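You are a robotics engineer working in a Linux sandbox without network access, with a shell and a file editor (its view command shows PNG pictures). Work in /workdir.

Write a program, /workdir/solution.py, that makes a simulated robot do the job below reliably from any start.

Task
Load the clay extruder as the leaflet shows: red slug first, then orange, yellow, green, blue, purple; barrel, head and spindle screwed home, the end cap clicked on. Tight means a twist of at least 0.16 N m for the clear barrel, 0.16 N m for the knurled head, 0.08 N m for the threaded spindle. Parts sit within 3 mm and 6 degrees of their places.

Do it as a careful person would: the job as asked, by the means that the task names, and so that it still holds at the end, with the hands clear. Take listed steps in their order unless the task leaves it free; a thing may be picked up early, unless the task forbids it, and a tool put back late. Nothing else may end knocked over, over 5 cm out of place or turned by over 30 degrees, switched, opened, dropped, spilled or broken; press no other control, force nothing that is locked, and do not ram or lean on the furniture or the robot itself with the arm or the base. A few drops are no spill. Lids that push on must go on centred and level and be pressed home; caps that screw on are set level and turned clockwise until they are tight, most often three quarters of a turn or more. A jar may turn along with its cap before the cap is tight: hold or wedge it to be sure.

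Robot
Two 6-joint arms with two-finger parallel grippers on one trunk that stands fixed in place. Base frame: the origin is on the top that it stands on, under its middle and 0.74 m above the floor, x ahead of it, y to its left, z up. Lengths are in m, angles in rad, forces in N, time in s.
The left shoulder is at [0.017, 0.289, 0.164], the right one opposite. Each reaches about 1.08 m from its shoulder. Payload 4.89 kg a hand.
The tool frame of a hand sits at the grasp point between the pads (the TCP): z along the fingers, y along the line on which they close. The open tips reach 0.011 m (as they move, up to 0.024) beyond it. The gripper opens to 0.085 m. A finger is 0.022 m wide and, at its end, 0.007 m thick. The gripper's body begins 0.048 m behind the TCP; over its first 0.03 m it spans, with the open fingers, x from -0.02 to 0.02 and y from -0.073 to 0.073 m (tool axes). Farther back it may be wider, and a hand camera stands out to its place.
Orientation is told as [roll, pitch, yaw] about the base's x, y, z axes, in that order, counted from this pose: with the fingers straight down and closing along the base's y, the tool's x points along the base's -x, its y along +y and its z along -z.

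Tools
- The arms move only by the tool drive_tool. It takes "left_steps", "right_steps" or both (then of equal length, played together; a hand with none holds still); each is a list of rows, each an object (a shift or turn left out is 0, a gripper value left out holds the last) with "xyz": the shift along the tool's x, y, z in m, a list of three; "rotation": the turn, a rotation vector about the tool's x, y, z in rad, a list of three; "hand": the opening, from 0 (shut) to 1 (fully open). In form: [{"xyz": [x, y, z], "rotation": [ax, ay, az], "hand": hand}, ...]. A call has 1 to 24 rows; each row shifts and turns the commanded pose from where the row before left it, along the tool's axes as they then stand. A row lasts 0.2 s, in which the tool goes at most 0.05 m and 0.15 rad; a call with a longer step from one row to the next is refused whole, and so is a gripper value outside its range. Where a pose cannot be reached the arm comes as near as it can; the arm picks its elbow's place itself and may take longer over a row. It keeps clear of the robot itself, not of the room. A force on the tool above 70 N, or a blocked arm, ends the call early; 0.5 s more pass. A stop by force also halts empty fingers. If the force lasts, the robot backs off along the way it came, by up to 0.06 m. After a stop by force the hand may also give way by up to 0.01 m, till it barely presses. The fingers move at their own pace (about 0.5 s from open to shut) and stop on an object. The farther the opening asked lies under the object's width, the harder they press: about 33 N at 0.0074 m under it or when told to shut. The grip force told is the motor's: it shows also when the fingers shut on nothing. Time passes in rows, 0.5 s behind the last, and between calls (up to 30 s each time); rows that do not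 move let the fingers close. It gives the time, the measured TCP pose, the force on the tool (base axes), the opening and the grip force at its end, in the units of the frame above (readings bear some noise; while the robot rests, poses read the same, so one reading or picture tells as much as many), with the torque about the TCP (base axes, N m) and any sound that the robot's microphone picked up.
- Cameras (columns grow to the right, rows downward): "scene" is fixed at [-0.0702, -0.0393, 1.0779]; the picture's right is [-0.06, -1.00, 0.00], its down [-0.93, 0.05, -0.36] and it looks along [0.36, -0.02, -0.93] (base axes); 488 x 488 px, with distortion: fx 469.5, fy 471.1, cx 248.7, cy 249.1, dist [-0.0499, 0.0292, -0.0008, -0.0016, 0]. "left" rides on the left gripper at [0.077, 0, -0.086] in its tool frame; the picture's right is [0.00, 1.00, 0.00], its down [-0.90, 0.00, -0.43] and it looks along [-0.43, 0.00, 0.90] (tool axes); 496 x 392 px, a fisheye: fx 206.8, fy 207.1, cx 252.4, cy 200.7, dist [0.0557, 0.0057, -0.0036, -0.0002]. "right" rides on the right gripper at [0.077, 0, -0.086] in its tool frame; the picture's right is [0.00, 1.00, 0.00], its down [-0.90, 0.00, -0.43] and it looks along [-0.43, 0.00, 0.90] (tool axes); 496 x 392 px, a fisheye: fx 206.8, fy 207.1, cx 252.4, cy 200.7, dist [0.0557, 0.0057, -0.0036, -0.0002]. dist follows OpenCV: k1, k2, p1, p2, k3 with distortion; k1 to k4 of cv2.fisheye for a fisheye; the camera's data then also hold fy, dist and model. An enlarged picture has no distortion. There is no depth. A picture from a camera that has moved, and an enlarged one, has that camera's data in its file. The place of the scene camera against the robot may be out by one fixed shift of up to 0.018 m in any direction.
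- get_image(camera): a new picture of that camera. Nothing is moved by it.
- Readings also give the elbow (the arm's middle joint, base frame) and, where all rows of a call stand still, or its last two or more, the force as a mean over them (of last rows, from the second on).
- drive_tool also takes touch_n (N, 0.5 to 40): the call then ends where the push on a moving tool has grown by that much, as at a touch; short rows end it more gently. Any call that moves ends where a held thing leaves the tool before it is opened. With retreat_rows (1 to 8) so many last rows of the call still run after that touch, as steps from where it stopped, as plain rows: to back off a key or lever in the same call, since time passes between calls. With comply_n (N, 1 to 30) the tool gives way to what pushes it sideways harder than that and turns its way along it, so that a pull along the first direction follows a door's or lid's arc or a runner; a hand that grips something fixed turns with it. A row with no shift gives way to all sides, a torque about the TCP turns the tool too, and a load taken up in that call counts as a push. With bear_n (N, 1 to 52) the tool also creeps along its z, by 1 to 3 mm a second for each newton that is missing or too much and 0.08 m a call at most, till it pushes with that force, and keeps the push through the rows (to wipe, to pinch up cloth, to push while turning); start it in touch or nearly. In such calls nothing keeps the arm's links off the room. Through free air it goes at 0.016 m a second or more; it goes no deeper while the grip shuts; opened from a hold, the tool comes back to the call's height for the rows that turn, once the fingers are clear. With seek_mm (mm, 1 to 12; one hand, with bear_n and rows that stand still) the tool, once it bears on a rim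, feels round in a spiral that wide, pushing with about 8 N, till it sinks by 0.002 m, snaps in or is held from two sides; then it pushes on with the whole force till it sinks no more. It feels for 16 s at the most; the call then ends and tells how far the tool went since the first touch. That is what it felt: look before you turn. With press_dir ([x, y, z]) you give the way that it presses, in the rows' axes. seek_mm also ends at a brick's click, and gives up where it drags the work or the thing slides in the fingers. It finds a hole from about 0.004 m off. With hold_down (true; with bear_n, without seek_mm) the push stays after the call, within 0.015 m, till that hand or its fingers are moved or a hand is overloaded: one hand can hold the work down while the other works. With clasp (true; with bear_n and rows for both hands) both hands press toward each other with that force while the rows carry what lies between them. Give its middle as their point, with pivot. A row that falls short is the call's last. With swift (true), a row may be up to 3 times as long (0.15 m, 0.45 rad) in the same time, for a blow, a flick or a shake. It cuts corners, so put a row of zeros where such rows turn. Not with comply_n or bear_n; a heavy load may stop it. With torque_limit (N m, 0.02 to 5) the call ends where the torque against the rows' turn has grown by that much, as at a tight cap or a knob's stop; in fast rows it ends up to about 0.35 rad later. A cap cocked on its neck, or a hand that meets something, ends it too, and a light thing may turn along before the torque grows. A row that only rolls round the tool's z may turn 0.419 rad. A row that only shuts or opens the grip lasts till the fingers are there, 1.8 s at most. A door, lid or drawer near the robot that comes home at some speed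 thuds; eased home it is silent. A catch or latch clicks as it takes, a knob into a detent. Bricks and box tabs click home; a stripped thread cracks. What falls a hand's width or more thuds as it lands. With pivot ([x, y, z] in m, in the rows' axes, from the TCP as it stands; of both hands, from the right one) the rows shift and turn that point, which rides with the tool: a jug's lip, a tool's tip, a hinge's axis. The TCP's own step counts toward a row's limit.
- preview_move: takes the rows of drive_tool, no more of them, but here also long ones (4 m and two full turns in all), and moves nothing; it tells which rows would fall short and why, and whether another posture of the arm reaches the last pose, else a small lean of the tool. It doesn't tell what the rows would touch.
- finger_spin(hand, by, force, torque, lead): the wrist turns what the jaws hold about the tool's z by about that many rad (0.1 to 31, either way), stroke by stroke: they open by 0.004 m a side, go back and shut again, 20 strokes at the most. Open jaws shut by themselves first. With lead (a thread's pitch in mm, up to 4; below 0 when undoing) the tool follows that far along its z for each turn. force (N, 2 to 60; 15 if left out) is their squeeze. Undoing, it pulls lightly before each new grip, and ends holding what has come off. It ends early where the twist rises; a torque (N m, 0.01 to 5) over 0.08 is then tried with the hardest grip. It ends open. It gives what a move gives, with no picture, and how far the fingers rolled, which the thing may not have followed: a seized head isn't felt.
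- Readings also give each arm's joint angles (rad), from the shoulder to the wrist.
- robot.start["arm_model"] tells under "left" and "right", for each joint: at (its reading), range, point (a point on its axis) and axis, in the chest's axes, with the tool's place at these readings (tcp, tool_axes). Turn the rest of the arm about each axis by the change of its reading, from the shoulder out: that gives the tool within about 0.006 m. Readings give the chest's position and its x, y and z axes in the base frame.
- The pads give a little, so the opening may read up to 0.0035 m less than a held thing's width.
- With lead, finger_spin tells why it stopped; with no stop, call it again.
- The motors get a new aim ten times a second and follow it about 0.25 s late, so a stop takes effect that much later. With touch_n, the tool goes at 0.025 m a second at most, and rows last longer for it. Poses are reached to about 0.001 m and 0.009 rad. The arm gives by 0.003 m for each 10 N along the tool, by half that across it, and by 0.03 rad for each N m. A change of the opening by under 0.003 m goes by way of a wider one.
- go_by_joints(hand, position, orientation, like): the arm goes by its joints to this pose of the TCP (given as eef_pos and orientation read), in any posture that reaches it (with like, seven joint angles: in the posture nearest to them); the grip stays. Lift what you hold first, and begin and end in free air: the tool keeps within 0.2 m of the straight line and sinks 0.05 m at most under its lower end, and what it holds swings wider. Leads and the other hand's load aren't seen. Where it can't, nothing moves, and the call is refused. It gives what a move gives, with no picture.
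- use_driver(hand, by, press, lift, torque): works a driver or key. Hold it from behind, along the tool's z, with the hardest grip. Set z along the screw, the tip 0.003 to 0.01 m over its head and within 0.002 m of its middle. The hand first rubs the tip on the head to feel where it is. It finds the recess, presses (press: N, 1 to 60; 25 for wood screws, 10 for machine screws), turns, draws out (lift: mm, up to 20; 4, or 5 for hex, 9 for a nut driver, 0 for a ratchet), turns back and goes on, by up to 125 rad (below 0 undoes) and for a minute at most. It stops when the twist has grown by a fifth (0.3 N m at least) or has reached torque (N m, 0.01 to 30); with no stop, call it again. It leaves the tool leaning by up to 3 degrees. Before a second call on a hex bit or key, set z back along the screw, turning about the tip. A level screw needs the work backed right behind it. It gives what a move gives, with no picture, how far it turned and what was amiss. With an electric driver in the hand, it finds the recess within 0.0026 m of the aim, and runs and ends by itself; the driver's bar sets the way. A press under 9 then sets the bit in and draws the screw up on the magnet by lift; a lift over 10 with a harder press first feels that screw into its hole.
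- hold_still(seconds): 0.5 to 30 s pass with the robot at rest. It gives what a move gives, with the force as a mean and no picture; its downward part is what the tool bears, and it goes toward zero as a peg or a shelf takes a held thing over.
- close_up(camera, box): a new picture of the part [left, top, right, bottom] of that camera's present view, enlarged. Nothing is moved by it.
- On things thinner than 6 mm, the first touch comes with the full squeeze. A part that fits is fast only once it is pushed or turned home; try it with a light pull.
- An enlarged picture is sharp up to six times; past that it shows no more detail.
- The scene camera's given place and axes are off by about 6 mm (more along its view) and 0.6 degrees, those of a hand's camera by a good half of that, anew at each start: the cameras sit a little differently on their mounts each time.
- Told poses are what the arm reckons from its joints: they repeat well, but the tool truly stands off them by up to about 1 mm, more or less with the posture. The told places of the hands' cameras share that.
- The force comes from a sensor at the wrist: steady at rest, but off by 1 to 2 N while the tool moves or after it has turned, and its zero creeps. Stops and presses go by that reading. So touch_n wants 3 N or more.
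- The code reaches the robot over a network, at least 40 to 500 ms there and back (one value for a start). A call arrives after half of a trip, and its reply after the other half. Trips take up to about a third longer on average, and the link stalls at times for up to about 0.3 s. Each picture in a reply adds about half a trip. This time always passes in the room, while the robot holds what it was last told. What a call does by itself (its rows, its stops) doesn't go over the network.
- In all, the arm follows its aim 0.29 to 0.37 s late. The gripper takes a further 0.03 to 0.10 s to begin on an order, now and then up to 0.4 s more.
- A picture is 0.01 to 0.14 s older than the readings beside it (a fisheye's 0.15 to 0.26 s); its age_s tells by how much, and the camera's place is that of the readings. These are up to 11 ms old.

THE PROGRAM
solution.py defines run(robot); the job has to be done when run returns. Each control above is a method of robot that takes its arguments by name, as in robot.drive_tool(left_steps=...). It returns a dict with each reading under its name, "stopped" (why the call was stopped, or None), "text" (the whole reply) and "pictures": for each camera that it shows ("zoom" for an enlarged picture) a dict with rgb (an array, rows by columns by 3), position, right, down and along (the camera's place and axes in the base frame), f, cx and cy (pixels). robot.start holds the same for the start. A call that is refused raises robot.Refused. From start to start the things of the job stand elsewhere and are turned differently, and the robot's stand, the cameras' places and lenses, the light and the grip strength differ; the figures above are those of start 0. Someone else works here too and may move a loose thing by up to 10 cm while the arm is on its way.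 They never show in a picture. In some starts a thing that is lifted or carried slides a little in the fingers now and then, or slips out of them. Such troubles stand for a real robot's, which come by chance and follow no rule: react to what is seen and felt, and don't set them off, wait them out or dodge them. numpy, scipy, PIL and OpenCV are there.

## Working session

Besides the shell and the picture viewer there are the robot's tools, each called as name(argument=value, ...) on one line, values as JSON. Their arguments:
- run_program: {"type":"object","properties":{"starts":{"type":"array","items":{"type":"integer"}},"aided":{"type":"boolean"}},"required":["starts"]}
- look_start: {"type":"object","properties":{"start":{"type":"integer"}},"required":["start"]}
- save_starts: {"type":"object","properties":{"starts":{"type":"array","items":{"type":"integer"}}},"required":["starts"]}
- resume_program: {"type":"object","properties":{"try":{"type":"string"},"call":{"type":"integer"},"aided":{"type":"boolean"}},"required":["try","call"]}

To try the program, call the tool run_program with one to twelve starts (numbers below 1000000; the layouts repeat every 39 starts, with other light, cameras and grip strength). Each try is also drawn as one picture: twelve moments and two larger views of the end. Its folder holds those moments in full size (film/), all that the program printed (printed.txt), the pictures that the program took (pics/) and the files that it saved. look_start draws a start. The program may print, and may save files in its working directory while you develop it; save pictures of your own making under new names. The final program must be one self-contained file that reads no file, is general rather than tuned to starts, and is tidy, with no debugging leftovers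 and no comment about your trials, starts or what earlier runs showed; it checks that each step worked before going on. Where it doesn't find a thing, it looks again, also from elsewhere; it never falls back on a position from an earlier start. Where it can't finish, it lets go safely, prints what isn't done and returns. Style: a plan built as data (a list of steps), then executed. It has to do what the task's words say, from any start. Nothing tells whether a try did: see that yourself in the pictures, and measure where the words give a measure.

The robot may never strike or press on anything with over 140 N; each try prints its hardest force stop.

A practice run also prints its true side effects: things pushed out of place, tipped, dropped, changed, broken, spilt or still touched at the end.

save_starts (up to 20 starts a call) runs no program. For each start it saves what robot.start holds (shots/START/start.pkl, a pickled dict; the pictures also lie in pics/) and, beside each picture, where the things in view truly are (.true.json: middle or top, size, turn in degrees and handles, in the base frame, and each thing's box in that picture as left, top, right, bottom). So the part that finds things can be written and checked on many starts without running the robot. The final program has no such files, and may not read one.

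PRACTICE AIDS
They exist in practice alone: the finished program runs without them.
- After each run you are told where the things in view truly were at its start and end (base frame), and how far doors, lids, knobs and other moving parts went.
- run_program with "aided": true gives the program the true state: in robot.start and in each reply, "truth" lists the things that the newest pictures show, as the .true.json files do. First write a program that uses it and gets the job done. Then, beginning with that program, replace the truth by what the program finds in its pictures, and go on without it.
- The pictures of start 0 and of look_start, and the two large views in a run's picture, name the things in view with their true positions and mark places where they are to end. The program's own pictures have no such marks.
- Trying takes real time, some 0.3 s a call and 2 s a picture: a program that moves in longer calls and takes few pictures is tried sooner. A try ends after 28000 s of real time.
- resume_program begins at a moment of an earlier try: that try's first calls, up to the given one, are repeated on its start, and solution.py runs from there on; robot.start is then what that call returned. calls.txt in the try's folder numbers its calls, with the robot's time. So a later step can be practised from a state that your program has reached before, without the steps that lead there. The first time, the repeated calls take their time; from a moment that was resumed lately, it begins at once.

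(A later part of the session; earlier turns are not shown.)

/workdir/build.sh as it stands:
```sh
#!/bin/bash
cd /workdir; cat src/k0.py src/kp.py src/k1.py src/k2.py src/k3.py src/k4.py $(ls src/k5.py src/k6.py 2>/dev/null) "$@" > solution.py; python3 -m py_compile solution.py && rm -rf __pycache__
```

run_program(starts=[27,28,29,30,31,32,33,34,35,36,37,38])

```text
start 27: the program ran to its end; ended at 1149 s after 590 calls; force stops 0; side effects: none; picture: runs/051_start27/film.png
truly, at the start (base frame, m): brass die middle [0.157, -0.017, 0.006], turned -101.0 degrees; seal ring middle [0.262, 0.141, 0.004], turned 174.0 degrees; red clay slug middle [0.375, -0.18, 0.006], turned -133.0 degrees; orange clay slug middle [0.455, -0.095, 0.006], turned 163.0 degrees; yellow clay slug middle [0.245, -0.379, 0.006], turned -94.0 degrees; green clay slug middle [0.095, -0.181, 0.006], turned 135.0 degrees; blue clay slug middle [0.442, -0.051, 0.006], turned 70.0 degrees; purple clay slug middle [0.282, 0.076, 0.006], turned 163.0 degrees; white piston middle [0.232, -0.068, 0.008], turned 99.0 degrees; hand wheel middle [0.429, -0.333, 0.006], turned -160.0 degrees; clear barrel middle [0.335, 0.297, 0.056], turned -21.0 degrees; knurled head middle [0.206, 0.079, 0.011], turned 116.0 degrees; threaded spindle middle [0.453, -0.184, 0.058], turned -101.0 degrees; teal end cap middle [0.324, 0.203, 0.008], turned 128.0 degrees; extruder leaflet middle [0.611, -0.067, 0.133], turned -90.0 degrees; drilled pine block middle [0.453, -0.184, 0.018], turned -101.0 degrees
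truly, at the end (base frame, m): brass die middle [0.31, -0.049, 0.065], turned -116.0 degrees; seal ring middle [0.31, -0.05, 0.066], turned 159.0 degrees; red clay slug middle [0.31, -0.05, 0.076], turned -113.0 degrees; orange clay slug middle [0.311, -0.05, 0.088], turned -177.0 degrees; yellow clay slug middle [0.31, -0.05, 0.1], turned -29.0 degrees; blue clay slug middle [0.31, -0.049, 0.124], turned 86.0 degrees; purple clay slug middle [0.31, -0.05, 0.136], turned 153.0 degrees; white piston middle [0.311, -0.05, 0.15], turned 99.0 degrees; hand wheel middle [0.31, -0.05, 0.25], turned -115.0 degrees; clear barrel middle [0.31, -0.05, 0.108], turned -36.0 degrees; knurled head middle [0.31, -0.05, 0.164], turned 102.0 degrees; threaded spindle middle [0.31, -0.05, 0.213], turned -69.0 degrees; teal end cap middle [0.31, -0.05, 0.264], turned 67.0 degrees; drilled pine block middle [0.453, -0.184, 0.018], turned -101.0 degrees; extruder leaflet middle [0.611, -0.067, 0.133], turned -90.0 degrees; white glazed tile middle [0.28, -0.25, 0.003], turned -90.0 degrees
load the green slug: it slipped out of the fingers
The extruder is loaded.

start 28: the program ran to its end; ended at 1081 s after 557 calls; force stops 0; side effects: none; picture: runs/051_start28/film.png
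truly, at the start (base frame, m): brass die middle [0.153, -0.031, 0.006], turned 80.0 degrees; seal ring middle [0.186, 0.305, 0.004], turned 112.0 degrees; red clay slug middle [0.336, -0.047, 0.006], turned 0.0 degrees; orange clay slug middle [0.315, -0.366, 0.006], turned 5.0 degrees; yellow clay slug middle [0.315, -0.276, 0.006], turned -66.0 degrees; green clay slug middle [0.194, -0.3, 0.012], turned 27.0 degrees; blue clay slug middle [0.317, 0.038, 0.006], turned 6.0 degrees; purple clay slug middle [0.179, -0.097, 0.006], turned 131.0 degrees; white piston middle [0.301, 0.116, 0.008], turned -100.0 degrees; hand wheel middle [0.3, -0.425, 0.006], turned -82.0 degrees; clear barrel middle [0.11, -0.093, 0.056], turned 25.0 degrees; knurled head middle [0.123, 0.192, 0.011], turned 175.0 degrees; threaded spindle middle [0.336, -0.193, 0.058], turned -96.0 degrees; teal end cap middle [0.359, 0.052, 0.008], turned -59.0 degrees; extruder leaflet middle [0.555, 0.01, 0.133], turned -88.0 degrees; drilled pine block middle [0.336, -0.193, 0.018], turned -96.0 degrees
truly, at the end (base frame, m): brass die middle [0.26, -0.05, 0.065], turned 65.0 degrees; seal ring middle [0.26, -0.049, 0.066], turned 75.0 degrees; red clay slug middle [0.26, -0.051, 0.076], turned 6.0 degrees; orange clay slug middle [0.261, -0.05, 0.088], turned 76.0 degrees; yellow clay slug middle [0.259, -0.05, 0.1], turned -26.0 degrees; green clay slug middle [0.26, -0.049, 0.112], turned 54.0 degrees; blue clay slug middle [0.259, -0.05, 0.124], turned 1.0 degrees; purple clay slug middle [0.261, -0.05, 0.136], turned 132.0 degrees; white piston middle [0.26, -0.05, 0.15], turned -112.0 degrees; hand wheel middle [0.26, -0.05, 0.25], turned -6.0 degrees; clear barrel middle [0.26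, -0.05, 0.108], turned 13.0 degrees; knurled head middle [0.26, -0.05, 0.164], turned 151.0 degrees; threaded spindle middle [0.26, -0.05, 0.213], turned -71.0 degrees; teal end cap middle [0.26, -0.05, 0.264], turned -44.0 degrees; drilled pine block middle [0.337, -0.194, 0.018], turned -94.0 degrees; extruder leaflet middle [0.555, 0.01, 0.133], turned -88.0 degrees
screw on the spindle: the spindle slipped in the fingers
The extruder is loaded.

start 29: the program ran to its end; ended at 1213 s after 540 calls; force stops 0; side effects: none; picture: runs/051_start29/film.png
truly, at the start (base frame, m): brass die middle [0.368, -0.052, 0.006], turned 167.0 degrees; seal ring middle [0.186, 0.21, 0.004], turned -84.0 degrees; red clay slug middle [0.273, -0.141, 0.006], turned 118.0 degrees; orange clay slug middle [0.096, -0.063, 0.006], turned 70.0 degrees; yellow clay slug middle [0.173, 0.075, 0.006], turned -68.0 degrees; green clay slug middle [0.078, -0.177, 0.006], turned 72.0 degrees; blue clay slug middle [0.131, -0.108, 0.006], turned -11.0 degrees; purple clay slug middle [0.272, -0.399, 0.006], turned 156.0 degrees; white piston middle [0.347, 0.05, 0.008], turned -40.0 degrees; hand wheel middle [0.366, -0.281, 0.006], turned 168.0 degrees; clear barrel middle [0.09, 0.117, 0.056], turned 113.0 degrees; knurled head middle [0.359, 0.179, 0.011], turned -39.0 degrees; threaded spindle middle [0.349, -0.136, 0.058], turned -112.0 degrees; teal end cap middle [0.079, 0.235, 0.008], turned -46.0 degrees; extruder leaflet middle [0.539, 0.034, 0.133], turned -98.0 degrees; drilled pine block middle [0.349, -0.136, 0.018], turned -112.0 degrees
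truly, at the end (base frame, m): brass die middle [0.26, -0.05, 0.065], turned -179.0 degrees; seal ring middle [0.26, -0.05, 0.066], turned -114.0 degrees; red clay slug middle [0.26, -0.051, 0.076], turned 148.0 degrees; yellow clay slug middle [0.259, -0.05, 0.1], turned -87.0 degrees; purple clay slug middle [0.259, -0.05, 0.136], turned -122.0 degrees; white piston middle [0.26, -0.05, 0.15], turned -40.0 degrees; hand wheel middle [0.261, -0.05, 0.25], turned -134.0 degrees; clear barrel middle [0.26, -0.05, 0.108], turned 82.0 degrees; knurled head middle [0.26, -0.05, 0.164], turned -59.0 degrees; threaded spindle middle [0.26, -0.05, 0.213], turned -108.0 degrees; teal end cap middle [0.26, -0.05, 0.264], turned -76.0 degrees; drilled pine block middle [0.349, -0.136, 0.018], turned -112.0 degrees; extruder leaflet middle [0.539, 0.034, 0.133], turned -98.0 degrees; white glazed tile middle [0.23, -0.25, 0.003], turned -90.0 degrees
seat the hand wheel: it slipped out of the fingers
The extruder is loaded.

start 30: the program ran to its end; ended at 1111 s after 648 calls; force stops 1, the hardest at 70 N; side effects: none; picture: runs/051_start30/film.png
truly, at the start (base frame, m): brass die middle [0.242, 0.075, 0.006], turned -134.0 degrees; seal ring middle [0.29, 0.214, 0.004], turned 113.0 degrees; red clay slug middle [0.106, -0.151, 0.006], turned 148.0 degrees; orange clay slug middle [0.116, 0.019, 0.006], turned 78.0 degrees; yellow clay slug middle [0.321, -0.072, 0.011], turned 12.0 degrees; green clay slug middle [0.265, -0.278, 0.012], turned 148.0 degrees; blue clay slug middle [0.362, -0.131, 0.006], turned -31.0 degrees; purple clay slug middle [0.357, -0.025, 0.006], turned -49.0 degrees; white piston middle [0.25, 0.017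, 0.008], turned -136.0 degrees; hand wheel middle [0.416, -0.232, 0.006], turned 66.0 degrees; clear barrel middle [0.267, 0.152, 0.056], turned 125.0 degrees; knurled head middle [0.383, 0.209, 0.011], turned -56.0 degrees; threaded spindle middle [0.328, -0.226, 0.058], turned -109.0 degrees; teal end cap middle [0.042, 0.102, 0.008], turned -88.0 degrees; extruder leaflet middle [0.569, -0.079, 0.133], turned -89.0 degrees
truly, at the end (base frame, m): brass die middle [0.26, -0.1, 0.065], turned -162.0 degrees; seal ring middle [0.26, -0.101, 0.066], turned 98.0 degrees; yellow clay slug middle [0.26, -0.1, 0.1], turned 35.0 degrees; green clay slug middle [0.26, -0.101, 0.112], turned 176.0 degrees; blue clay slug middle [0.259, -0.1, 0.124], turned -18.0 degrees; purple clay slug middle [0.26, -0.1, 0.136], turned -52.0 degrees; white piston middle [0.26, -0.1, 0.15], turned -148.0 degrees; hand wheel middle [0.26, -0.1, 0.25], turned 96.0 degrees; clear barrel middle [0.26, -0.1, 0.108], turned 115.0 degrees; knurled head middle [0.26, -0.1, 0.164], turned -64.0 degrees; threaded spindle middle [0.26, -0.1, 0.213], turned -70.0 degrees; teal end cap middle [0.26, -0.1, 0.264], turned -117.0 degrees; drilled pine block middle [0.327, -0.226, 0.018], turned -109.0 degrees; extruder leaflet middle [0.569, -0.079, 0.133], turned -89.0 degrees; white glazed tile middle [0.219, -0.315, 0.003], turned -88.0 degrees; gear cover middle [0.23, 0.33, 0.013], turned -90.0 degrees
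make room for the yellow slug: the fingers missed the yellow slug
seat the die: it slipped out of the fingers
screw on the spindle: it slipped out of the fingers
The extruder is loaded.

start 31: the program ran to its end; ended at 1114 s after 568 calls; force stops 0; side effects: none; picture: runs/051_start31/film.png
truly, at the start (base frame, m): brass die middle [0.161, -0.023, 0.006], turned 82.0 degrees; seal ring middle [0.071, 0.112, 0.004], turned -166.0 degrees; red clay slug middle [0.164, -0.18, 0.006], turned -19.0 degrees; orange clay slug middle [0.312, -0.238, 0.012], turned -180.0 degrees; yellow clay slug middle [0.415, -0.074, 0.006], turned -108.0 degrees; green clay slug middle [0.464, -0.114, 0.006], turned 14.0 degrees; blue clay slug middle [0.231, -0.058, 0.006], turned 154.0 degrees; purple clay slug middle [0.174, -0.251, 0.006], turned -168.0 degrees; white piston middle [0.289, 0.125, 0.008], turned -95.0 degrees; hand wheel middle [0.444, -0.416, 0.006], turned -114.0 degrees; clear barrel middle [0.414, 0.071, 0.056], turned -109.0 degrees; knurled head middle [0.318, 0.195, 0.011], turned -136.0 degrees; threaded spindle middle [0.443, -0.221, 0.058], turned -124.0 degrees; teal end cap middle [0.384, 0.147, 0.008], turned -49.0 degrees; extruder leaflet middle [0.615, -0.126, 0.133], turned -89.0 degrees; drilled pine block middle [0.443, -0.221, 0.018], turned -124.0 degrees
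truly, at the end (base frame, m): brass die middle [0.31, -0.1, 0.065], turned 52.0 degrees; seal ring middle [0.31, -0.1, 0.066], turned 150.0 degrees; red clay slug middle [0.309, -0.1, 0.076], turned -24.0 degrees; orange clay slug middle [0.309, -0.1, 0.088], turned -163.0 degrees; yellow clay slug middle [0.311, -0.1, 0.1], turned -109.0 degrees; green clay slug middle [0.31, -0.1, 0.112], turned 33.0 degrees; blue clay slug middle [0.31, -0.099, 0.124], turned 136.0 degrees; purple clay slug middle [0.31, -0.1, 0.136], turned -153.0 degrees; white piston middle [0.31, -0.099, 0.15], turned -111.0 degrees; hand wheel middle [0.31, -0.1, 0.25], turned -54.0 degrees; clear barrel middle [0.31, -0.1, 0.108], turned -124.0 degrees; knurled head middle [0.31, -0.1, 0.164], turned -166.0 degrees; threaded spindle middle [0.31, -0.1, 0.213], turned -88.0 degrees; teal end cap middle [0.31, -0.1, 0.264], turned -64.0 degrees; drilled pine block middle [0.443, -0.221, 0.018], turned -124.0 degrees; white glazed tile middle [0.296, -0.279, 0.003], turned -88.0 degrees
load the piston: the fingers missed the piston
The extruder is loaded.

start 32: the program ran to its end; ended at 1071 s after 507 calls; force stops 0; side effects: none; picture: runs/051_start32/film.png
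truly, at the start (base frame, m): brass die middle [0.318, 0.065, 0.006], turned -45.0 degrees; seal ring middle [0.377, 0.209, 0.004], turned -57.0 degrees; red clay slug middle [0.2, -0.368, 0.01], turned -67.0 degrees; orange clay slug middle [0.381, -0.438, 0.006], turned -143.0 degrees; yellow clay slug middle [0.155, -0.099, 0.006], turned -96.0 degrees; green clay slug middle [0.336, -0.061, 0.006], turned 85.0 degrees; blue clay slug middle [0.106, -0.131, 0.006], turned -63.0 degrees; purple clay slug middle [0.364, -0.128, 0.006], turned 60.0 degrees; white piston middle [0.292, 0.01, 0.008], turned -46.0 degrees; hand wheel middle [0.37, -0.312, 0.006], turned 140.0 degrees; clear barrel middle [0.388, -0.062, 0.056], turned 4.0 degrees; knurled head middle [0.209, 0.03, 0.011], turned -175.0 degrees; threaded spindle middle [0.388, -0.212, 0.058], turned -86.0 degrees; teal end cap middle [0.105, 0.122, 0.008], turned 170.0 degrees; extruder leaflet middle [0.554, -0.096, 0.133], turned -96.0 degrees; drilled pine block middle [0.388, -0.212, 0.018], turned -86.0 degrees
truly, at the end (base frame, m): brass die middle [0.261, -0.1, 0.065], turned -61.0 degrees; seal ring middle [0.26, -0.1, 0.066], turned -72.0 degrees; red clay slug middle [0.26, -0.099, 0.076], turned -110.0 degrees; orange clay slug middle [0.26, -0.099, 0.088], turned -93.0 degrees; yellow clay slug middle [0.26, -0.099, 0.1], turned -111.0 degrees; green clay slug middle [0.259, -0.101, 0.112], turned 104.0 degrees; blue clay slug middle [0.26, -0.099, 0.124], turned -78.0 degrees; purple clay slug middle [0.26, -0.101, 0.136], turned 70.0 degrees; white piston middle [0.26, -0.1, 0.15], turned -61.0 degrees; hand wheel middle [0.26, -0.1, 0.25], turned -175.0 degrees; clear barrel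 middle [0.26, -0.1, 0.108], turned 4.0 degrees; knurled head middle [0.26, -0.1, 0.164], turned 172.0 degrees; threaded spindle middle [0.26, -0.1, 0.213], turned -52.0 degrees; teal end cap middle [0.26, -0.1, 0.264], turned 140.0 degrees; drilled pine block middle [0.388, -0.212, 0.018], turned -86.0 degrees; extruder leaflet middle [0.554, -0.096, 0.133], turned -96.0 degrees
The extruder is loaded.

start 33: the program ran to its end; ended at 1095 s after 556 calls; force stops 0; side effects: none; picture: runs/051_start33/film.png
truly, at the start (base frame, m): brass die middle [0.284, 0.057, 0.006], turned 62.0 degrees; seal ring middle [0.207, -0.053, 0.004], turned 31.0 degrees; red clay slug middle [0.2, 0.07, 0.006], turned -66.0 degrees; orange clay slug middle [0.185, -0.237, 0.006], turned -126.0 degrees; yellow clay slug middle [0.4, -0.272, 0.006], turned -9.0 degrees; green clay slug middle [0.258, -0.402, 0.006], turned -24.0 degrees; blue clay slug middle [0.168, -0.324, 0.006], turned 17.0 degrees; purple clay slug middle [0.15, -0.147, 0.006], turned -173.0 degrees; white piston middle [0.38, 0.319, 0.008], turned 127.0 degrees; hand wheel middle [0.414, -0.034, 0.006], turned 0.0 degrees; clear barrel middle [0.421, -0.118, 0.056], turned -1.0 degrees; knurled head middle [0.315, 0.161, 0.011], turned -9.0 degrees; threaded spindle middle [0.441, -0.188, 0.058], turned -93.0 degrees; teal end cap middle [0.421, 0.119, 0.008], turned -119.0 degrees; extruder leaflet middle [0.592, -0.049, 0.133], turned -88.0 degrees; drilled pine block middle [0.441, -0.188, 0.018], turned -93.0 degrees
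truly, at the end (base frame, m): brass die middle [0.31, -0.05, 0.065], turned 62.0 degrees; seal ring middle [0.31, -0.05, 0.066], turned 17.0 degrees; red clay slug middle [0.31, -0.051, 0.076], turned -76.0 degrees; orange clay slug middle [0.309, -0.049, 0.088], turned -139.0 degrees; yellow clay slug middle [0.31, -0.049, 0.1], turned 24.0 degrees; green clay slug middle [0.31, -0.05, 0.112], turned 34.0 degrees; blue clay slug middle [0.31, -0.049, 0.124], turned 49.0 degrees; purple clay slug middle [0.31, -0.05, 0.136], turned -174.0 degrees; white piston middle [0.31, -0.05, 0.15], turned 113.0 degrees; hand wheel middle [0.31, -0.05, 0.25], turned 1.0 degrees; clear barrel middle [0.31, -0.05, 0.108], turned 14.0 degrees; knurled head middle [0.31, -0.05, 0.164], turned -24.0 degrees; threaded spindle middle [0.31, -0.05, 0.213], turned -61.0 degrees; teal end cap middle [0.31, -0.05, 0.264], turned -119.0 degrees; drilled pine block middle [0.441, -0.188, 0.018], turned -93.0 degrees; extruder leaflet middle [0.592, -0.049, 0.133], turned -88.0 degrees
The extruder is loaded.

start 34: the program ran to its end; ended at 1195 s after 587 calls; force stops 0; side effects: none; picture: runs/051_start34/film.png
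truly, at the start (base frame, m): brass die middle [0.4, -0.163, 0.006], turned 165.0 degrees; seal ring middle [0.228, 0.177, 0.004], turned -139.0 degrees; red clay slug middle [0.385, -0.05, 0.006], turned -96.0 degrees; orange clay slug middle [0.371, 0.02, 0.006], turned 146.0 degrees; yellow clay slug middle [0.272, -0.15, 0.006], turned 121.0 degrees; green clay slug middle [0.055, -0.065, 0.006], turned -132.0 degrees; blue clay slug middle [0.142, -0.129, 0.006], turned 115.0 degrees; purple clay slug middle [0.219, 0.086, 0.006], turned 107.0 degrees; white piston middle [0.105, 0.212, 0.008], turned 123.0 degrees; hand wheel middle [0.19, -0.412, 0.006], turned -175.0 degrees; clear barrel middle [0.118, -0.07, 0.056], turned -178.0 degrees; knurled head middle [0.343, 0.132, 0.011], turned -85.0 degrees; threaded spindle middle [0.36, -0.229, 0.058], turned -75.0 degrees; teal end cap middle [0.138, 0.125, 0.008], turned 153.0 degrees; extruder leaflet middle [0.556, -0.072, 0.133], turned -92.0 degrees; drilled pine block middle [0.36, -0.229, 0.018], turned -75.0 degrees
truly, at the end (base frame, m): brass die middle [0.26, -0.05, 0.065], turned -165.0 degrees; seal ring middle [0.259, -0.05, 0.066], turned -155.0 degrees; red clay slug middle [0.26, -0.049, 0.076], turned -82.0 degrees; orange clay slug middle [0.26, -0.051, 0.088], turned 143.0 degrees; yellow clay slug middle [0.261, -0.049, 0.1], turned 130.0 degrees; blue clay slug middle [0.259, -0.05, 0.124], turned 118.0 degrees; purple clay slug middle [0.26, -0.05, 0.136], turned 90.0 degrees; hand wheel middle [0.26, -0.05, 0.25], turned -85.0 degrees; clear barrel middle [0.26, -0.05, 0.108], turned 172.0 degrees; knurled head middle [0.26, -0.05, 0.164], turned -82.0 degrees; threaded spindle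 middle [0.26, -0.05, 0.213], turned -42.0 degrees; teal end cap middle [0.26, -0.05, 0.264], turned 122.0 degrees; extruder leaflet middle [0.556, -0.072, 0.133], turned -92.0 degrees; drilled pine block middle [0.36, -0.229, 0.018], turned -75.0 degrees; white glazed tile middle [0.23, -0.25, 0.003], turned -90.0 degrees
make room for the green slug: no way to grip the green slug
make room for the green slug: no way to grip the green slug
make room for the green slug: no way to grip the green slug
make room for the green slug: no way to grip the green slug
make room for the green slug: no way to grip the green slug
make room for the green slug: no way to grip the green slug
make room for the green slug: no way to grip the green slug
make room for the green slug: no way to grip the green slug
The extruder is loaded.

start 35: the program ran to its end; ended at 1199 s after 551 calls; force stops 0; side effects: none; picture: runs/051_start35/film.png
truly, at the start (base frame, m): brass die middle [0.131, 0.245, 0.006], turned -152.0 degrees; seal ring middle [0.25, 0.21, 0.004], turned -120.0 degrees; red clay slug middle [0.504, -0.238, 0.006], turned -154.0 degrees; orange clay slug middle [0.275, 0.065, 0.006], turned 142.0 degrees; yellow clay slug middle [0.235, -0.365, 0.006], turned 98.0 degrees; green clay slug middle [0.308, -0.273, 0.009], turned -105.0 degrees; blue clay slug middle [0.375, -0.321, 0.006], turned -100.0 degrees; purple clay slug middle [0.023, -0.09, 0.006], turned -133.0 degrees; white piston middle [0.22, 0.102, 0.008], turned 119.0 degrees; hand wheel middle [0.362, -0.015, 0.006], turned 39.0 degrees; clear barrel middle [0.077, 0.153, 0.056], turned -162.0 degrees; knurled head middle [0.161, 0.026, 0.011], turned -10.0 degrees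; threaded spindle middle [0.346, -0.193, 0.058], turned -92.0 degrees; teal end cap middle [0.166, -0.127, 0.008], turned -9.0 degrees; extruder leaflet middle [0.527, 0.028, 0.133], turned -94.0 degrees; drilled pine block middle [0.346, -0.193, 0.018], turned -92.0 degrees
truly, at the end (base frame, m): seal ring middle [0.26, -0.05, 0.066], turned -135.0 degrees; orange clay slug middle [0.26, -0.051, 0.088], turned 125.0 degrees; yellow clay slug middle [0.26, -0.051, 0.1], turned 159.0 degrees; green clay slug middle [0.26, -0.051, 0.112], turned -95.0 degrees; blue clay slug middle [0.26, -0.051, 0.124], turned -56.0 degrees; white piston middle [0.259, -0.05, 0.15], turned 103.0 degrees; hand wheel middle [0.26, -0.049, 0.25], turned 55.0 degrees; clear barrel middle [0.26, -0.05, 0.108], turned 170.0 degrees; knurled head middle [0.26, -0.05, 0.164], turned -20.0 degrees; threaded spindle middle [0.26, -0.05, 0.213], turned -59.0 degrees; teal end cap middle [0.26, -0.05, 0.264], turned -9.0 degrees; extruder leaflet middle [0.527, 0.028, 0.133], turned -94.0 degrees; drilled pine block middle [0.346, -0.193, 0.018], turned -92.0 degrees; white glazed tile middle [0.243, -0.239, 0.003], turned -91.0 degrees; gear cover middle [0.23, 0.38, 0.013], turned -90.0 degrees
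The extruder is loaded.

start 36: the program ran to its end; ended at 1240 s after 587 calls; force stops 0; side effects: none; picture: runs/051_start36/film.png
truly, at the start (base frame, m): brass die middle [0.428, 0.187, 0.006], turned -12.0 degrees; seal ring middle [0.171, -0.038, 0.004], turned -98.0 degrees; red clay slug middle [0.187, -0.261, 0.006], turned 54.0 degrees; orange clay slug middle [0.25, -0.384, 0.012], turned -88.0 degrees; yellow clay slug middle [0.413, -0.094, 0.006], turned 39.0 degrees; green clay slug middle [0.411, -0.331, 0.006], turned -143.0 degrees; blue clay slug middle [0.194, -0.18, 0.006], turned -36.0 degrees; purple clay slug middle [0.479, -0.417, 0.006], turned -89.0 degrees; white piston middle [0.263, 0.078, 0.008], turned 50.0 degrees; hand wheel middle [0.112, -0.197, 0.006], turned -87.0 degrees; clear barrel middle [0.148, 0.162, 0.056], turned -67.0 degrees; knurled head middle [0.322, 0.059, 0.011], turned 73.0 degrees; threaded spindle middle [0.428, -0.249, 0.058], turned -62.0 degrees; teal end cap middle [0.22, -0.016, 0.008], turned -79.0 degrees; extruder leaflet middle [0.598, 0.0, 0.133], turned -87.0 degrees; drilled pine block middle [0.428, -0.249, 0.018], turned -62.0 degrees
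truly, at the end (base frame, m): brass die middle [0.31, -0.1, 0.065], turned -28.0 degrees; seal ring middle [0.31, -0.1, 0.066], turned -126.0 degrees; red clay slug middle [0.311, -0.1, 0.076], turned 32.0 degrees; orange clay slug middle [0.31, -0.101, 0.088], turned -34.0 degrees; yellow clay slug middle [0.311, -0.1, 0.1], turned 35.0 degrees; green clay slug middle [0.31, -0.1, 0.112], turned -109.0 degrees; blue clay slug middle [0.31, -0.099, 0.124], turned -39.0 degrees; purple clay slug middle [0.309, -0.1, 0.136], turned 17.0 degrees; white piston middle [0.31, -0.099, 0.15], turned 35.0 degrees; hand wheel middle [0.31, -0.1, 0.25], turned -102.0 degrees; clear barrel middle [0.31, -0.1, 0.108], turned -100.0 degrees; knurled head middle [0.31, -0.1, 0.164], turned 53.0 degrees; threaded spindle middle [0.31, -0.1, 0.213], turned -28.0 degrees; teal end cap middle [0.31, -0.1, 0.264], turned -71.0 degrees; extruder leaflet middle [0.598, 0.0, 0.133], turned -87.0 degrees; drilled pine block middle [0.428, -0.249, 0.018], turned -62.0 degrees
load the purple slug: it slipped out of the fingers
The extruder is loaded.

start 37: the program ran to its end; ended at 1067 s after 530 calls; force stops 0; side effects: none; picture: runs/051_start37/film.png
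truly, at the start (base frame, m): brass die middle [0.124, -0.071, 0.006], turned 76.0 degrees; seal ring middle [0.287, 0.058, 0.004], turned -1.0 degrees; red clay slug middle [0.277, 0.008, 0.014], turned -124.0 degrees; orange clay slug middle [0.2, -0.127, 0.006], turned -141.0 degrees; yellow clay slug middle [0.083, -0.19, 0.006], turned 17.0 degrees; green clay slug middle [0.142, -0.215, 0.006], turned -140.0 degrees; blue clay slug middle [0.366, -0.256, 0.006], turned -146.0 degrees; purple clay slug middle [0.319, -0.242, 0.006], turned -40.0 degrees; white piston middle [0.218, 0.054, 0.008], turned -36.0 degrees; hand wheel middle [0.381, -0.088, 0.006], turned 58.0 degrees; clear barrel middle [0.253, 0.14, 0.056], turned 23.0 degrees; knurled head middle [0.346, 0.28, 0.011], turned -71.0 degrees; threaded spindle middle [0.353, -0.179, 0.058], turned -84.0 degrees; teal end cap middle [0.429, 0.02, 0.008], turned 111.0 degrees; extruder leaflet middle [0.567, -0.075, 0.133], turned -89.0 degrees; drilled pine block middle [0.353, -0.179, 0.018], turned -84.0 degrees
truly, at the end (base frame, m): seal ring middle [0.26, -0.05, 0.066], turned -2.0 degrees; red clay slug middle [0.26, -0.051, 0.076], turned -106.0 degrees; orange clay slug middle [0.261, -0.05, 0.088], turned -135.0 degrees; blue clay slug middle [0.259, -0.05, 0.124], turned -99.0 degrees; purple clay slug middle [0.26, -0.05, 0.136], turned -10.0 degrees; white piston middle [0.26, -0.05, 0.15], turned -53.0 degrees; hand wheel middle [0.261, -0.05, 0.25], turned 72.0 degrees; clear barrel middle [0.26, -0.05, 0.108], turned 11.0 degrees; knurled head middle [0.26, -0.05, 0.164], turned -89.0 degrees; threaded spindle middle [0.26, -0.05, 0.213], turned -53.0 degrees; teal end cap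 middle [0.26, -0.05, 0.264], turned 111.0 degrees; drilled pine block middle [0.353, -0.179, 0.018], turned -84.0 degrees; extruder leaflet middle [0.567, -0.075, 0.133], turned -89.0 degrees; white glazed tile middle [0.23, -0.25, 0.003], turned -90.0 degrees
The extruder is loaded.

start 38: the program ran to its end; ended at 1171 s after 642 calls; force stops 0; side effects: none; picture: runs/051_start38/film.png
truly, at the start (base frame, m): brass die middle [0.092, 0.099, 0.006], turned 177.0 degrees; seal ring middle [0.111, 0.276, 0.004], turned 97.0 degrees; red clay slug middle [0.089, 0.003, 0.006], turned 108.0 degrees; orange clay slug middle [0.09, -0.062, 0.006], turned -26.0 degrees; yellow clay slug middle [0.143, -0.231, 0.012], turned -169.0 degrees; green clay slug middle [0.234, -0.256, 0.006], turned 139.0 degrees; blue clay slug middle [0.271, 0.153, 0.006], turned 21.0 degrees; purple clay slug middle [0.184, -0.186, 0.006], turned -65.0 degrees; white piston middle [0.174, 0.16, 0.008], turned -174.0 degrees; hand wheel middle [0.329, -0.037, 0.006], turned -128.0 degrees; clear barrel middle [0.17, 0.085, 0.056], turned 123.0 degrees; knurled head middle [0.27, 0.1, 0.011], turned 106.0 degrees; threaded spindle middle [0.275, -0.15, 0.058], turned -90.0 degrees; teal end cap middle [0.14, -0.089, 0.008], turned -169.0 degrees; extruder leaflet middle [0.509, -0.128, 0.133], turned -94.0 degrees; drilled pine block middle [0.275, -0.15, 0.018], turned -90.0 degrees
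truly, at the end (base frame, m): yellow clay slug middle [0.211, -0.05, 0.1], turned -150.0 degrees; green clay slug middle [0.211, -0.05, 0.112], turned -164.0 degrees; blue clay slug middle [0.211, -0.05, 0.124], turned 10.0 degrees; purple clay slug middle [0.21, -0.051, 0.136], turned -45.0 degrees; white piston middle [0.21, -0.05, 0.15], turned 169.0 degrees; hand wheel middle [0.21, -0.05, 0.25], turned -127.0 degrees; clear barrel middle [0.21, -0.05, 0.108], turned 109.0 degrees; knurled head middle [0.21, -0.05, 0.164], turned 96.0 degrees; threaded spindle middle [0.21, -0.05, 0.213], turned -84.0 degrees; teal end cap middle [0.21, -0.05, 0.264], turned 180.0 degrees; drilled pine block middle [0.276, -0.15, 0.018], turned -90.0 degrees; extruder leaflet middle [0.509, -0.128, 0.133], turned -94.0 degrees; white glazed tile middle [0.095, -0.243, 0.003], turned -80.0 degrees
make room for the hand wheel: the fingers missed the hand wheel
screw on the head: it slipped out of the fingers
The extruder is loaded.
```

```bash
cd /workdir && cp solution.py tmp/solution_051.py; cat dev/log.py; grep -n -i "stop\|force" runs/051_start30/calls.txt | head
```

```text
import json as _json, time as _time, builtins as _b
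np.set_printoptions(precision=4, suppress=True, linewidth=200)
_L=open('log.txt','w'); _S={}
def _log(*a):
    _L.write('%6.1f '%_S['t']+' '.join(str(x) for x in a)+'\n'); _L.flush()
_TN={'die':'brass die','barrel':'clear barrel','piston':'white piston','head':'knurled head','spindle':'threaded spindle','end cap':'teal end cap'}
def _brief(rep):
    skip=('t:','left_','right_','chest','right joints','left joints','stops so')
    return ' | '.join(l for l in rep['text'].split('\n') if not l.startswith(skip)).replace('the commanded pose now lies on the row\'s line, as far along as the tool got','').replace('the force on the tool changed by as much as was asked','TOUCH').replace('(right hand)','')
class _Spy:
    def __init__(self,robot):
        self.r=robot; self.start=robot.start; self.Refused=robot.Refused; _S.update(t=0.0,truth={},pic=0,call=0,fresh={})
    def __getattr__(self,n):
        f=getattr(self.r,n)
        def g(**k):
            rep=f(**k); _S['t']=rep.get('t',_S['t']); _S['call']+=1
            if rep.get('pictures'):
                _S['pic']+=1; _S['fresh']={t['name']:t for t in rep.get('truth',[])}
                for t in rep.get('truth',[]):
                    o=_S['truth'].get(t['name'])
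                    if o and t['name']!='thumb nut' and np.linalg.norm(np.subtract(o['centre'],t['centre']))>0.002 and _S.get('part')!=t['name']: _log('   MOVED',t['name'],o['centre'],'->',t['centre'],t['tilt'])
                    _S['truth'][t['name']]=t
            elif n!='hold_still' and (rep['stopped'] or n!='drive_tool' or 'seek_mm' in k or 'heard' in rep['text']):
                _log('   call',_S['call'],n,np.array(rep['right_eef_pos']),'F',rep['right_wrist_force'],'op',rep['right_opening'],_brief(rep)[:330])
            return rep
        return g
def _true(part):
    t=_S['fresh'].get(_TN.get(part.name,part.name.replace(' slug',' clay slug')))
    return t
def _cmp(part,pose):
    t=_true(part)
    if not t or pose is None: return ''
    c=pose.face+pose.axis*(max(h for _,_,h in part.body)+0.001*(part is PISTON)-part.height)/2
    return 'err %s tilt %d/%d z %s'%((1000*(c-t['centre'])).round(1),np.degrees(pose.tilt),t['tilt'],t['foot_top_z'])
def _wrap(cls,name,after):
    f=getattr(cls,name)
    def g(self,*a,**k):
        r=f(self,*a,**k); after(self,r,*a,**k); return r
    setattr(cls,name,g)
_M=open('meta.txt','w')
def _sh(s,v,*a): _M.write(_json.dumps(dict(k=_S['pic'],pos=v.told[0].tolist(),tcp=s.arm.pose[0].tolist(),R=s.arm.pose[1].tolist(),truth=_S['fresh']))+'\n'); _M.flush()
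_wrap(Eye,'shoot',_sh)
def _ex(s,r,part,lead): _log('  examine',part.name,'pic',_S['pic'],'q %.2f'%r[0],r[1].face,_cmp(part,r[1]))
def _gl(s,r,part,pose,**k): _log('  glance',part.name,'pic',_S['pic'],'q %.2f'%r[0],'moved',(1000*(r[1].face-pose.face)@s.bench.arm.pose[1]).round(1),'before',_cmp(part,pose),'| after',_cmp(part,r[1])[:24])
def _pk(s,r,part): _S['part']=_TN.get(part.name,part.name.replace(' slug',' clay slug')); _log('  picked',part.name,'call',_S['call'],'square',r,'held',s.held.face,'lean %.3f'%s.lean,'op',s.arm.opening,'F',s.arm.reading['right_wrist_force'])
_wrap(Finder,'examine',_ex); _wrap(Finder,'glance',_gl); _wrap(Hand,'pick',_pk)
_wrap(Hand,'set_down',lambda s,r,*a:_log('  set down call',_S['call'],s.arm.pose[0]))
_wrap(Fitter,'explore',lambda s,r,step:_log('prepared',s.bench.socket,s.eye.mount,{p.name:q.face[:2].round(2).tolist() for p,q in s.bench.poses.items()}))
_wrap(Hand,'lower',lambda s,r,face,hole:_log('  lowered call',_S['call'],'face-rests %.1f'%(1000*r),'xy',(1000*(s.carried.face-face))[:2].round(1)))
def _ca(s,r,step,*a):
    if _AIDED and s.hand.part: s.eye.shoot(s.hand.carried.face,0.04); _log('  inhand',step.part.name,'pic',_S['pic'],_cmp(step.part,s.hand.carried))
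_wrap(Fitter,'hover',_ca)
_wrap(Fitter,'tamp',lambda s,r,step:_log('  tamped'))
_match=match
def match(part,views,near,axes,reach,slack,whole=True):
    r=_match(part,views,near,axes,reach,slack,whole)
    if reach==0.006: _log('  inspect',part.name,'pic',_S['pic'],'q %.2f'%r[0],'off',(1000*(r[1].face-near)).round(1),_cmp(part,r[1]),(_true(part) or {}).get('centre'))
    return r
_wrap(Fitter,'attempt',lambda s,r,step:_log('DONE' if r else 'FAILED',step,'call',_S['call'],'cpu %.0f'%_time.process_time()))
def print(*a): _log('PRINT',*a); _b.print(*a)
_run=run
def run(robot):
    global _AIDED
    _AIDED='truth' in robot.start
    _run(_Spy(robot))
```

View /workdir/runs/051_start30/film.png

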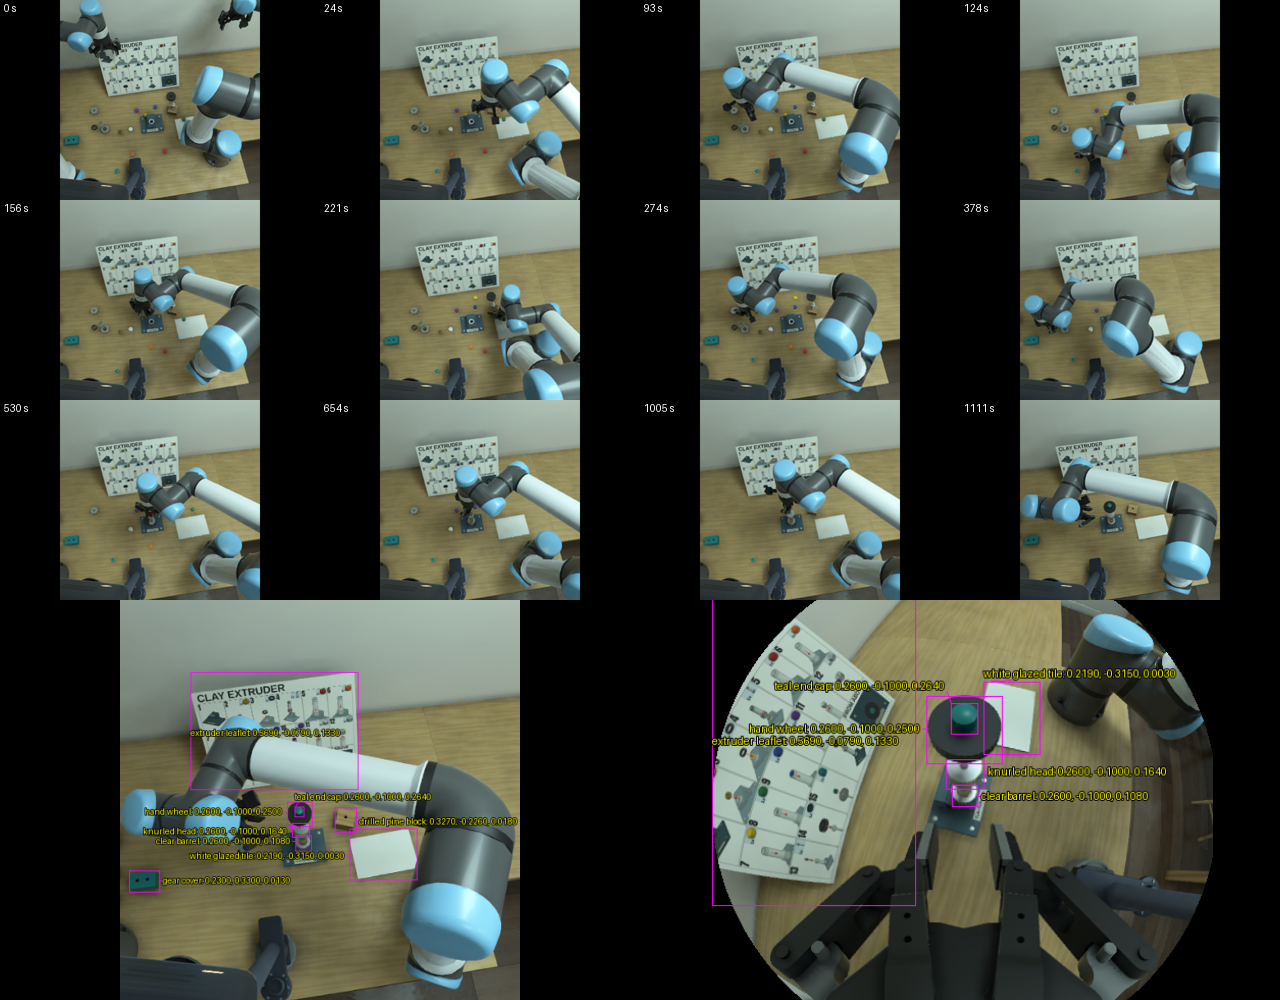

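```bash
cd /workdir && sed 's/if _AIDED and s.hand.part:/if False:/' dev/log.py > dev/log0.py && ./build.sh dev/log0.py
```

```text
(no output)
```

run_program(starts=[30,28], aided=true)

```text
start 30: the program ran to its end; ended at 1068 s after 603 calls; force stops 0; side effects: none; picture: runs/052_start30/film.png
truly, at the start (base frame, m): brass die middle [0.242, 0.075, 0.006], turned -134.0 degrees; seal ring middle [0.29, 0.214, 0.004], turned 113.0 degrees; red clay slug middle [0.106, -0.151, 0.006], turned 148.0 degrees; orange clay slug middle [0.116, 0.019, 0.006], turned 78.0 degrees; yellow clay slug middle [0.321, -0.072, 0.011], turned 12.0 degrees; green clay slug middle [0.265, -0.278, 0.012], turned 148.0 degrees; blue clay slug middle [0.362, -0.131, 0.006], turned -31.0 degrees; purple clay slug middle [0.357, -0.025, 0.006], turned -49.0 degrees; white piston middle [0.25, 0.017, 0.008], turned -136.0 degrees; hand wheel middle [0.416, -0.232, 0.006], turned 66.0 degrees; clear barrel middle [0.267, 0.152, 0.056], turned 125.0 degrees; knurled head middle [0.383, 0.209, 0.011], turned -56.0 degrees; threaded spindle middle [0.328, -0.226, 0.058], turned -109.0 degrees; teal end cap middle [0.042, 0.102, 0.008], turned -88.0 degrees; extruder leaflet middle [0.569, -0.079, 0.133], turned -89.0 degrees
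truly, at the end (base frame, m): brass die middle [0.26, -0.1, 0.065], turned -150.0 degrees; seal ring middle [0.26, -0.1, 0.066], turned 87.0 degrees; yellow clay slug middle [0.261, -0.1, 0.1], turned 22.0 degrees; green clay slug middle [0.26, -0.1, 0.112], turned 168.0 degrees; blue clay slug middle [0.259, -0.1, 0.124], turned -20.0 degrees; purple clay slug middle [0.26, -0.1, 0.136], turned -50.0 degrees; white piston middle [0.26, -0.1, 0.15], turned -149.0 degrees; hand wheel middle [0.26, -0.1, 0.25], turned 96.0 degrees; clear barrel middle [0.26, -0.1, 0.108], turned 112.0 degrees; knurled head middle [0.26, -0.1, 0.164], turned -65.0 degrees; threaded spindle middle [0.26, -0.1, 0.213], turned -76.0 degrees; teal end cap middle [0.26, -0.1, 0.264], turned -118.0 degrees; drilled pine block middle [0.328, -0.226, 0.018], turned -109.0 degrees; extruder leaflet middle [0.569, -0.079, 0.133], turned -89.0 degrees; white glazed tile middle [0.219, -0.315, 0.003], turned -88.0 degrees; gear cover middle [0.23, 0.33, 0.013], turned -90.0 degrees
make room for the yellow slug: the fingers missed the yellow slug
load the yellow slug: it slipped out of the fingers
The extruder is loaded.

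start 28: the program ran to its end; ended at 1430 s after 780 calls; force stops 0; side effects: slug green on the floor; picture: runs/052_start28/film.png
truly, at the start (base frame, m): brass die middle [0.153, -0.031, 0.006], turned 80.0 degrees; seal ring middle [0.186, 0.305, 0.004], turned 112.0 degrees; red clay slug middle [0.336, -0.047, 0.006], turned 0.0 degrees; orange clay slug middle [0.315, -0.366, 0.006], turned 5.0 degrees; yellow clay slug middle [0.315, -0.276, 0.006], turned -66.0 degrees; green clay slug middle [0.194, -0.3, 0.012], turned 27.0 degrees; blue clay slug middle [0.317, 0.038, 0.006], turned 6.0 degrees; purple clay slug middle [0.179, -0.097, 0.006], turned 131.0 degrees; white piston middle [0.301, 0.116, 0.008], turned -100.0 degrees; hand wheel middle [0.3, -0.425, 0.006], turned -82.0 degrees; clear barrel middle [0.11, -0.093, 0.056], turned 25.0 degrees; knurled head middle [0.123, 0.192, 0.011], turned 175.0 degrees; threaded spindle middle [0.336, -0.193, 0.058], turned -96.0 degrees; teal end cap middle [0.359, 0.052, 0.008], turned -59.0 degrees; extruder leaflet middle [0.555, 0.01, 0.133], turned -88.0 degrees; drilled pine block middle [0.336, -0.193, 0.018], turned -96.0 degrees
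truly, at the end (base frame, m): brass die middle [0.26, -0.05, 0.065], turned 64.0 degrees; seal ring middle [0.26, -0.05, 0.066], turned 81.0 degrees; red clay slug middle [0.26, -0.051, 0.076], turned 2.0 degrees; orange clay slug middle [0.259, -0.051, 0.088], turned 75.0 degrees; yellow clay slug middle [0.26, -0.05, 0.1], turned -32.0 degrees; green clay slug middle [-0.458, -0.299, -0.729], turned -3.0 degrees; blue clay slug middle [0.317, 0.038, 0.006], turned 6.0 degrees; purple clay slug middle [0.179, -0.097, 0.006], turned 131.0 degrees; white piston middle [0.301, 0.116, 0.008], turned -100.0 degrees; hand wheel middle [0.379, -0.42, 0.006], turned -81.0 degrees; clear barrel middle [0.26, -0.05, 0.108], turned 14.0 degrees; knurled head middle [0.123, 0.192, 0.011], turned 175.0 degrees; threaded spindle middle [0.336, -0.193, 0.058], turned -96.0 degrees; teal end cap middle [0.38, 0.12, 0.008], turned -43.0 degrees; gear cover middle [0.23, 0.38, 0.013], turned -90.0 degrees; thumb nut middle [0.195, 0.457, 0.009], turned 90.0 degrees
screw on the barrel: it does not bear where it should
load the green slug: it slipped out of the fingers
load the green slug: it slipped out of the fingers
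load the green slug: the green slug was not found
load the green slug: the green slug was not found
load the green slug: the green slug was not found
load the green slug: the green slug was not found
load the green slug: the green slug was not found
load the green slug: the green slug was not found
Not done: load the green slug, load the blue slug, load the purple slug, load the piston, tamp the piston, screw on the head, screw on the spindle, seat the hand wheel, click on the end cap
```

```bash
cd /workdir && grep -n "" runs/052_start28/log.txt | sed -n '/DONE seat the seal ring/,$p' | cut -c1-260 | grep -v "DONE load the \(red\|orange\)" | awk 'NR<=16 || /green|PRINT/' | head -60
```

```text
55: 324.6 DONE seat the seal ring call 201 cpu 44
56: 331.9   examine barrel pic 41 q 0.86 [ 0.1104 -0.0934  0.1142] err [0.7 0.1 2.7] tilt 0/0 z [0.0, 0.111]
57: 335.3   glance barrel pic 42 q 0.79 moved [-1.4  0.3 -0.1] before err [ 0.4 -0.4 -0.5] tilt 0/0 z [0.0, 0.111] | after err [ 0.9  0.9 -0.4] til
58: 345.0   picked barrel call 217 square True held [ 0.0006 -0.     -0.0047] lean 0.002 op 0.0276 F [0.3, 1.0, -0.6]
59: 352.0    call 221 drive_tool [ 0.2608 -0.0492  0.1678] F [-0.2, 0.2, 0.0] op 0.0276 stopped in row 10 : TOUCH; 
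60: 353.2    call 222 drive_tool [ 0.2608 -0.0492  0.1678] F [0.6, 0.2, 0.5] op 0.0276 stopped in row 3 : TOUCH; 
61: 357.4    call 223 drive_tool [ 0.2608 -0.0492  0.1677] F [-0.1, -1.3, 0.5] op 0.0276 the right tool went since the first touch: [0.0, 0.0001, 0.0] | stopped in row 3 : it sank and bears again, or is held from two sides; the commanded pose is now the measur
62: 357.4   lowered call 223 face-rests 3.4 xy [0.3 0.6]
63: 357.4 PRINT screw on the barrel: it does not bear where it should
64: 367.6    call 228 drive_tool [0.1804 0.0204 0.1097] F [-0.2, -0.4, 0.4] op 0.0276 stopped in row 13 : TOUCH; 
65: 368.8    call 229 drive_tool [0.1804 0.0204 0.1097] F [0.0, -0.2, 0.6] op 0.0276 stopped in row 3 : TOUCH; 
66: 368.8   lowered call 229 face-rests 3.4 xy [ 0.1 -0.1]
67: 371.8   set down call 231 [0.1802 0.0202 0.1596]
68: 377.8   examine barrel pic 44 q 0.85 [0.18   0.0184 0.114 ] err [0.3 0.  2.5] tilt 0/0 z [0.0, 0.111]
69: 381.2   glance barrel pic 45 q 0.85 moved [-0.9  0.3 -0.1] before err [ 0.  -0.6 -0.5] tilt 0/0 z [0.0, 0.111] | after err [ 0.2  0.3 -0.4] til
70: 390.0   picked barrel call 246 square True held [ 0.0002  0.     -0.0049] lean 0.002 op 0.0276 F [0.0, -0.4, -1.3]
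98: 604.1   examine green slug pic 62 q 0.93 [ 0.3596 -0.3209  0.0138] err [-0.4  0.1  1.8] tilt 0/0 z [0.0, 0.012]
99: 607.5   glance green slug pic 63 q 0.88 moved [-0.7  0.1 -0. ] before err [-0.4  0.1  0. ] tilt 0/0 z [0.0, 0.012] | after err [0.3 0.2 0. ] tilt 0
100: 614.2   picked green slug call 351 square True held [0.0003 0.     0.0179] lean -0.002 op 0.0213 F [-0.4, 0.3, -0.8]
102: 617.7 PRINT load the green slug: it slipped out of the fingers
103: 628.6   examine green slug pic 65 q 0.88 [ 0.2902 -0.1246  0.0129] err [ 0.4 -0.6  1. ] tilt 2/180 z [0.0, 0.012]
104: 637.8   glance green slug pic 66 q 0.88 moved [-0.7 -0.2 -0. ] before err [ 0.2 -0.6  0. ] tilt 0/180 z [0.0, 0.012] | after err [0.4 0.1 0. ] tilt 0
105: 647.5   picked green slug call 375 square True held [ 0.0002 -0.      0.0196] lean 0.000 op 0.0213 F [-0.7, -0.1, -1.0]
107: 649.0 PRINT load the green slug: it slipped out of the fingers
109: 661.9   examine green slug pic 68 q -0.09 [ 0.3049 -0.111   0.0041] err [762.8 194.  733.2] tilt 91/90 z [-0.742, -0.716]
110: 770.6 PRINT load the green slug: the green slug was not found
111: 787.7   examine green slug pic 89 q -0.09 [ 0.3049 -0.1111  0.0038] err [762.8 193.9 733. ] tilt 92/90 z [-0.742, -0.716]
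112: 898.2 PRINT load the green slug: the green slug was not found
113: 917.1   examine green slug pic 110 q -0.09 [ 0.3048 -0.1108  0.0041] err [762.7 194.2 733.3] tilt 91/90 z [-0.742, -0.716]
114:1028.5 PRINT load the green slug: the green slug was not found
115:1044.8   examine green slug pic 130 q -0.09 [ 0.3042 -0.0991  0.0053] err [762.4 193.9 734.1] tilt 88/90 z [-0.742, -0.716]
116:1158.5 PRINT load the green slug: the green slug was not found
117:1178.9   examine green slug pic 151 q -0.09 [ 0.3045 -0.0991  0.0047] err [762.7 193.9 733.6] tilt 88/90 z [-0.742, -0.716]
118:1294.3 PRINT load the green slug: the green slug was not found
119:1314.0   examine green slug pic 172 q -0.09 [ 0.3048 -0.1109  0.0046] err [762.6 194.1 733.7] tilt 90/90 z [-0.742, -0.716]
120:1421.9 PRINT load the green slug: the green slug was not found
121:1430.4 FAILED load the green slug call 780 cpu 261
122:1430.4 PRINT Not done: load the green slug, load the blue slug, load the purple slug, load the piston, tamp the piston, screw on the head, screw on the spindle, seat the hand wheel, click on the end cap
```

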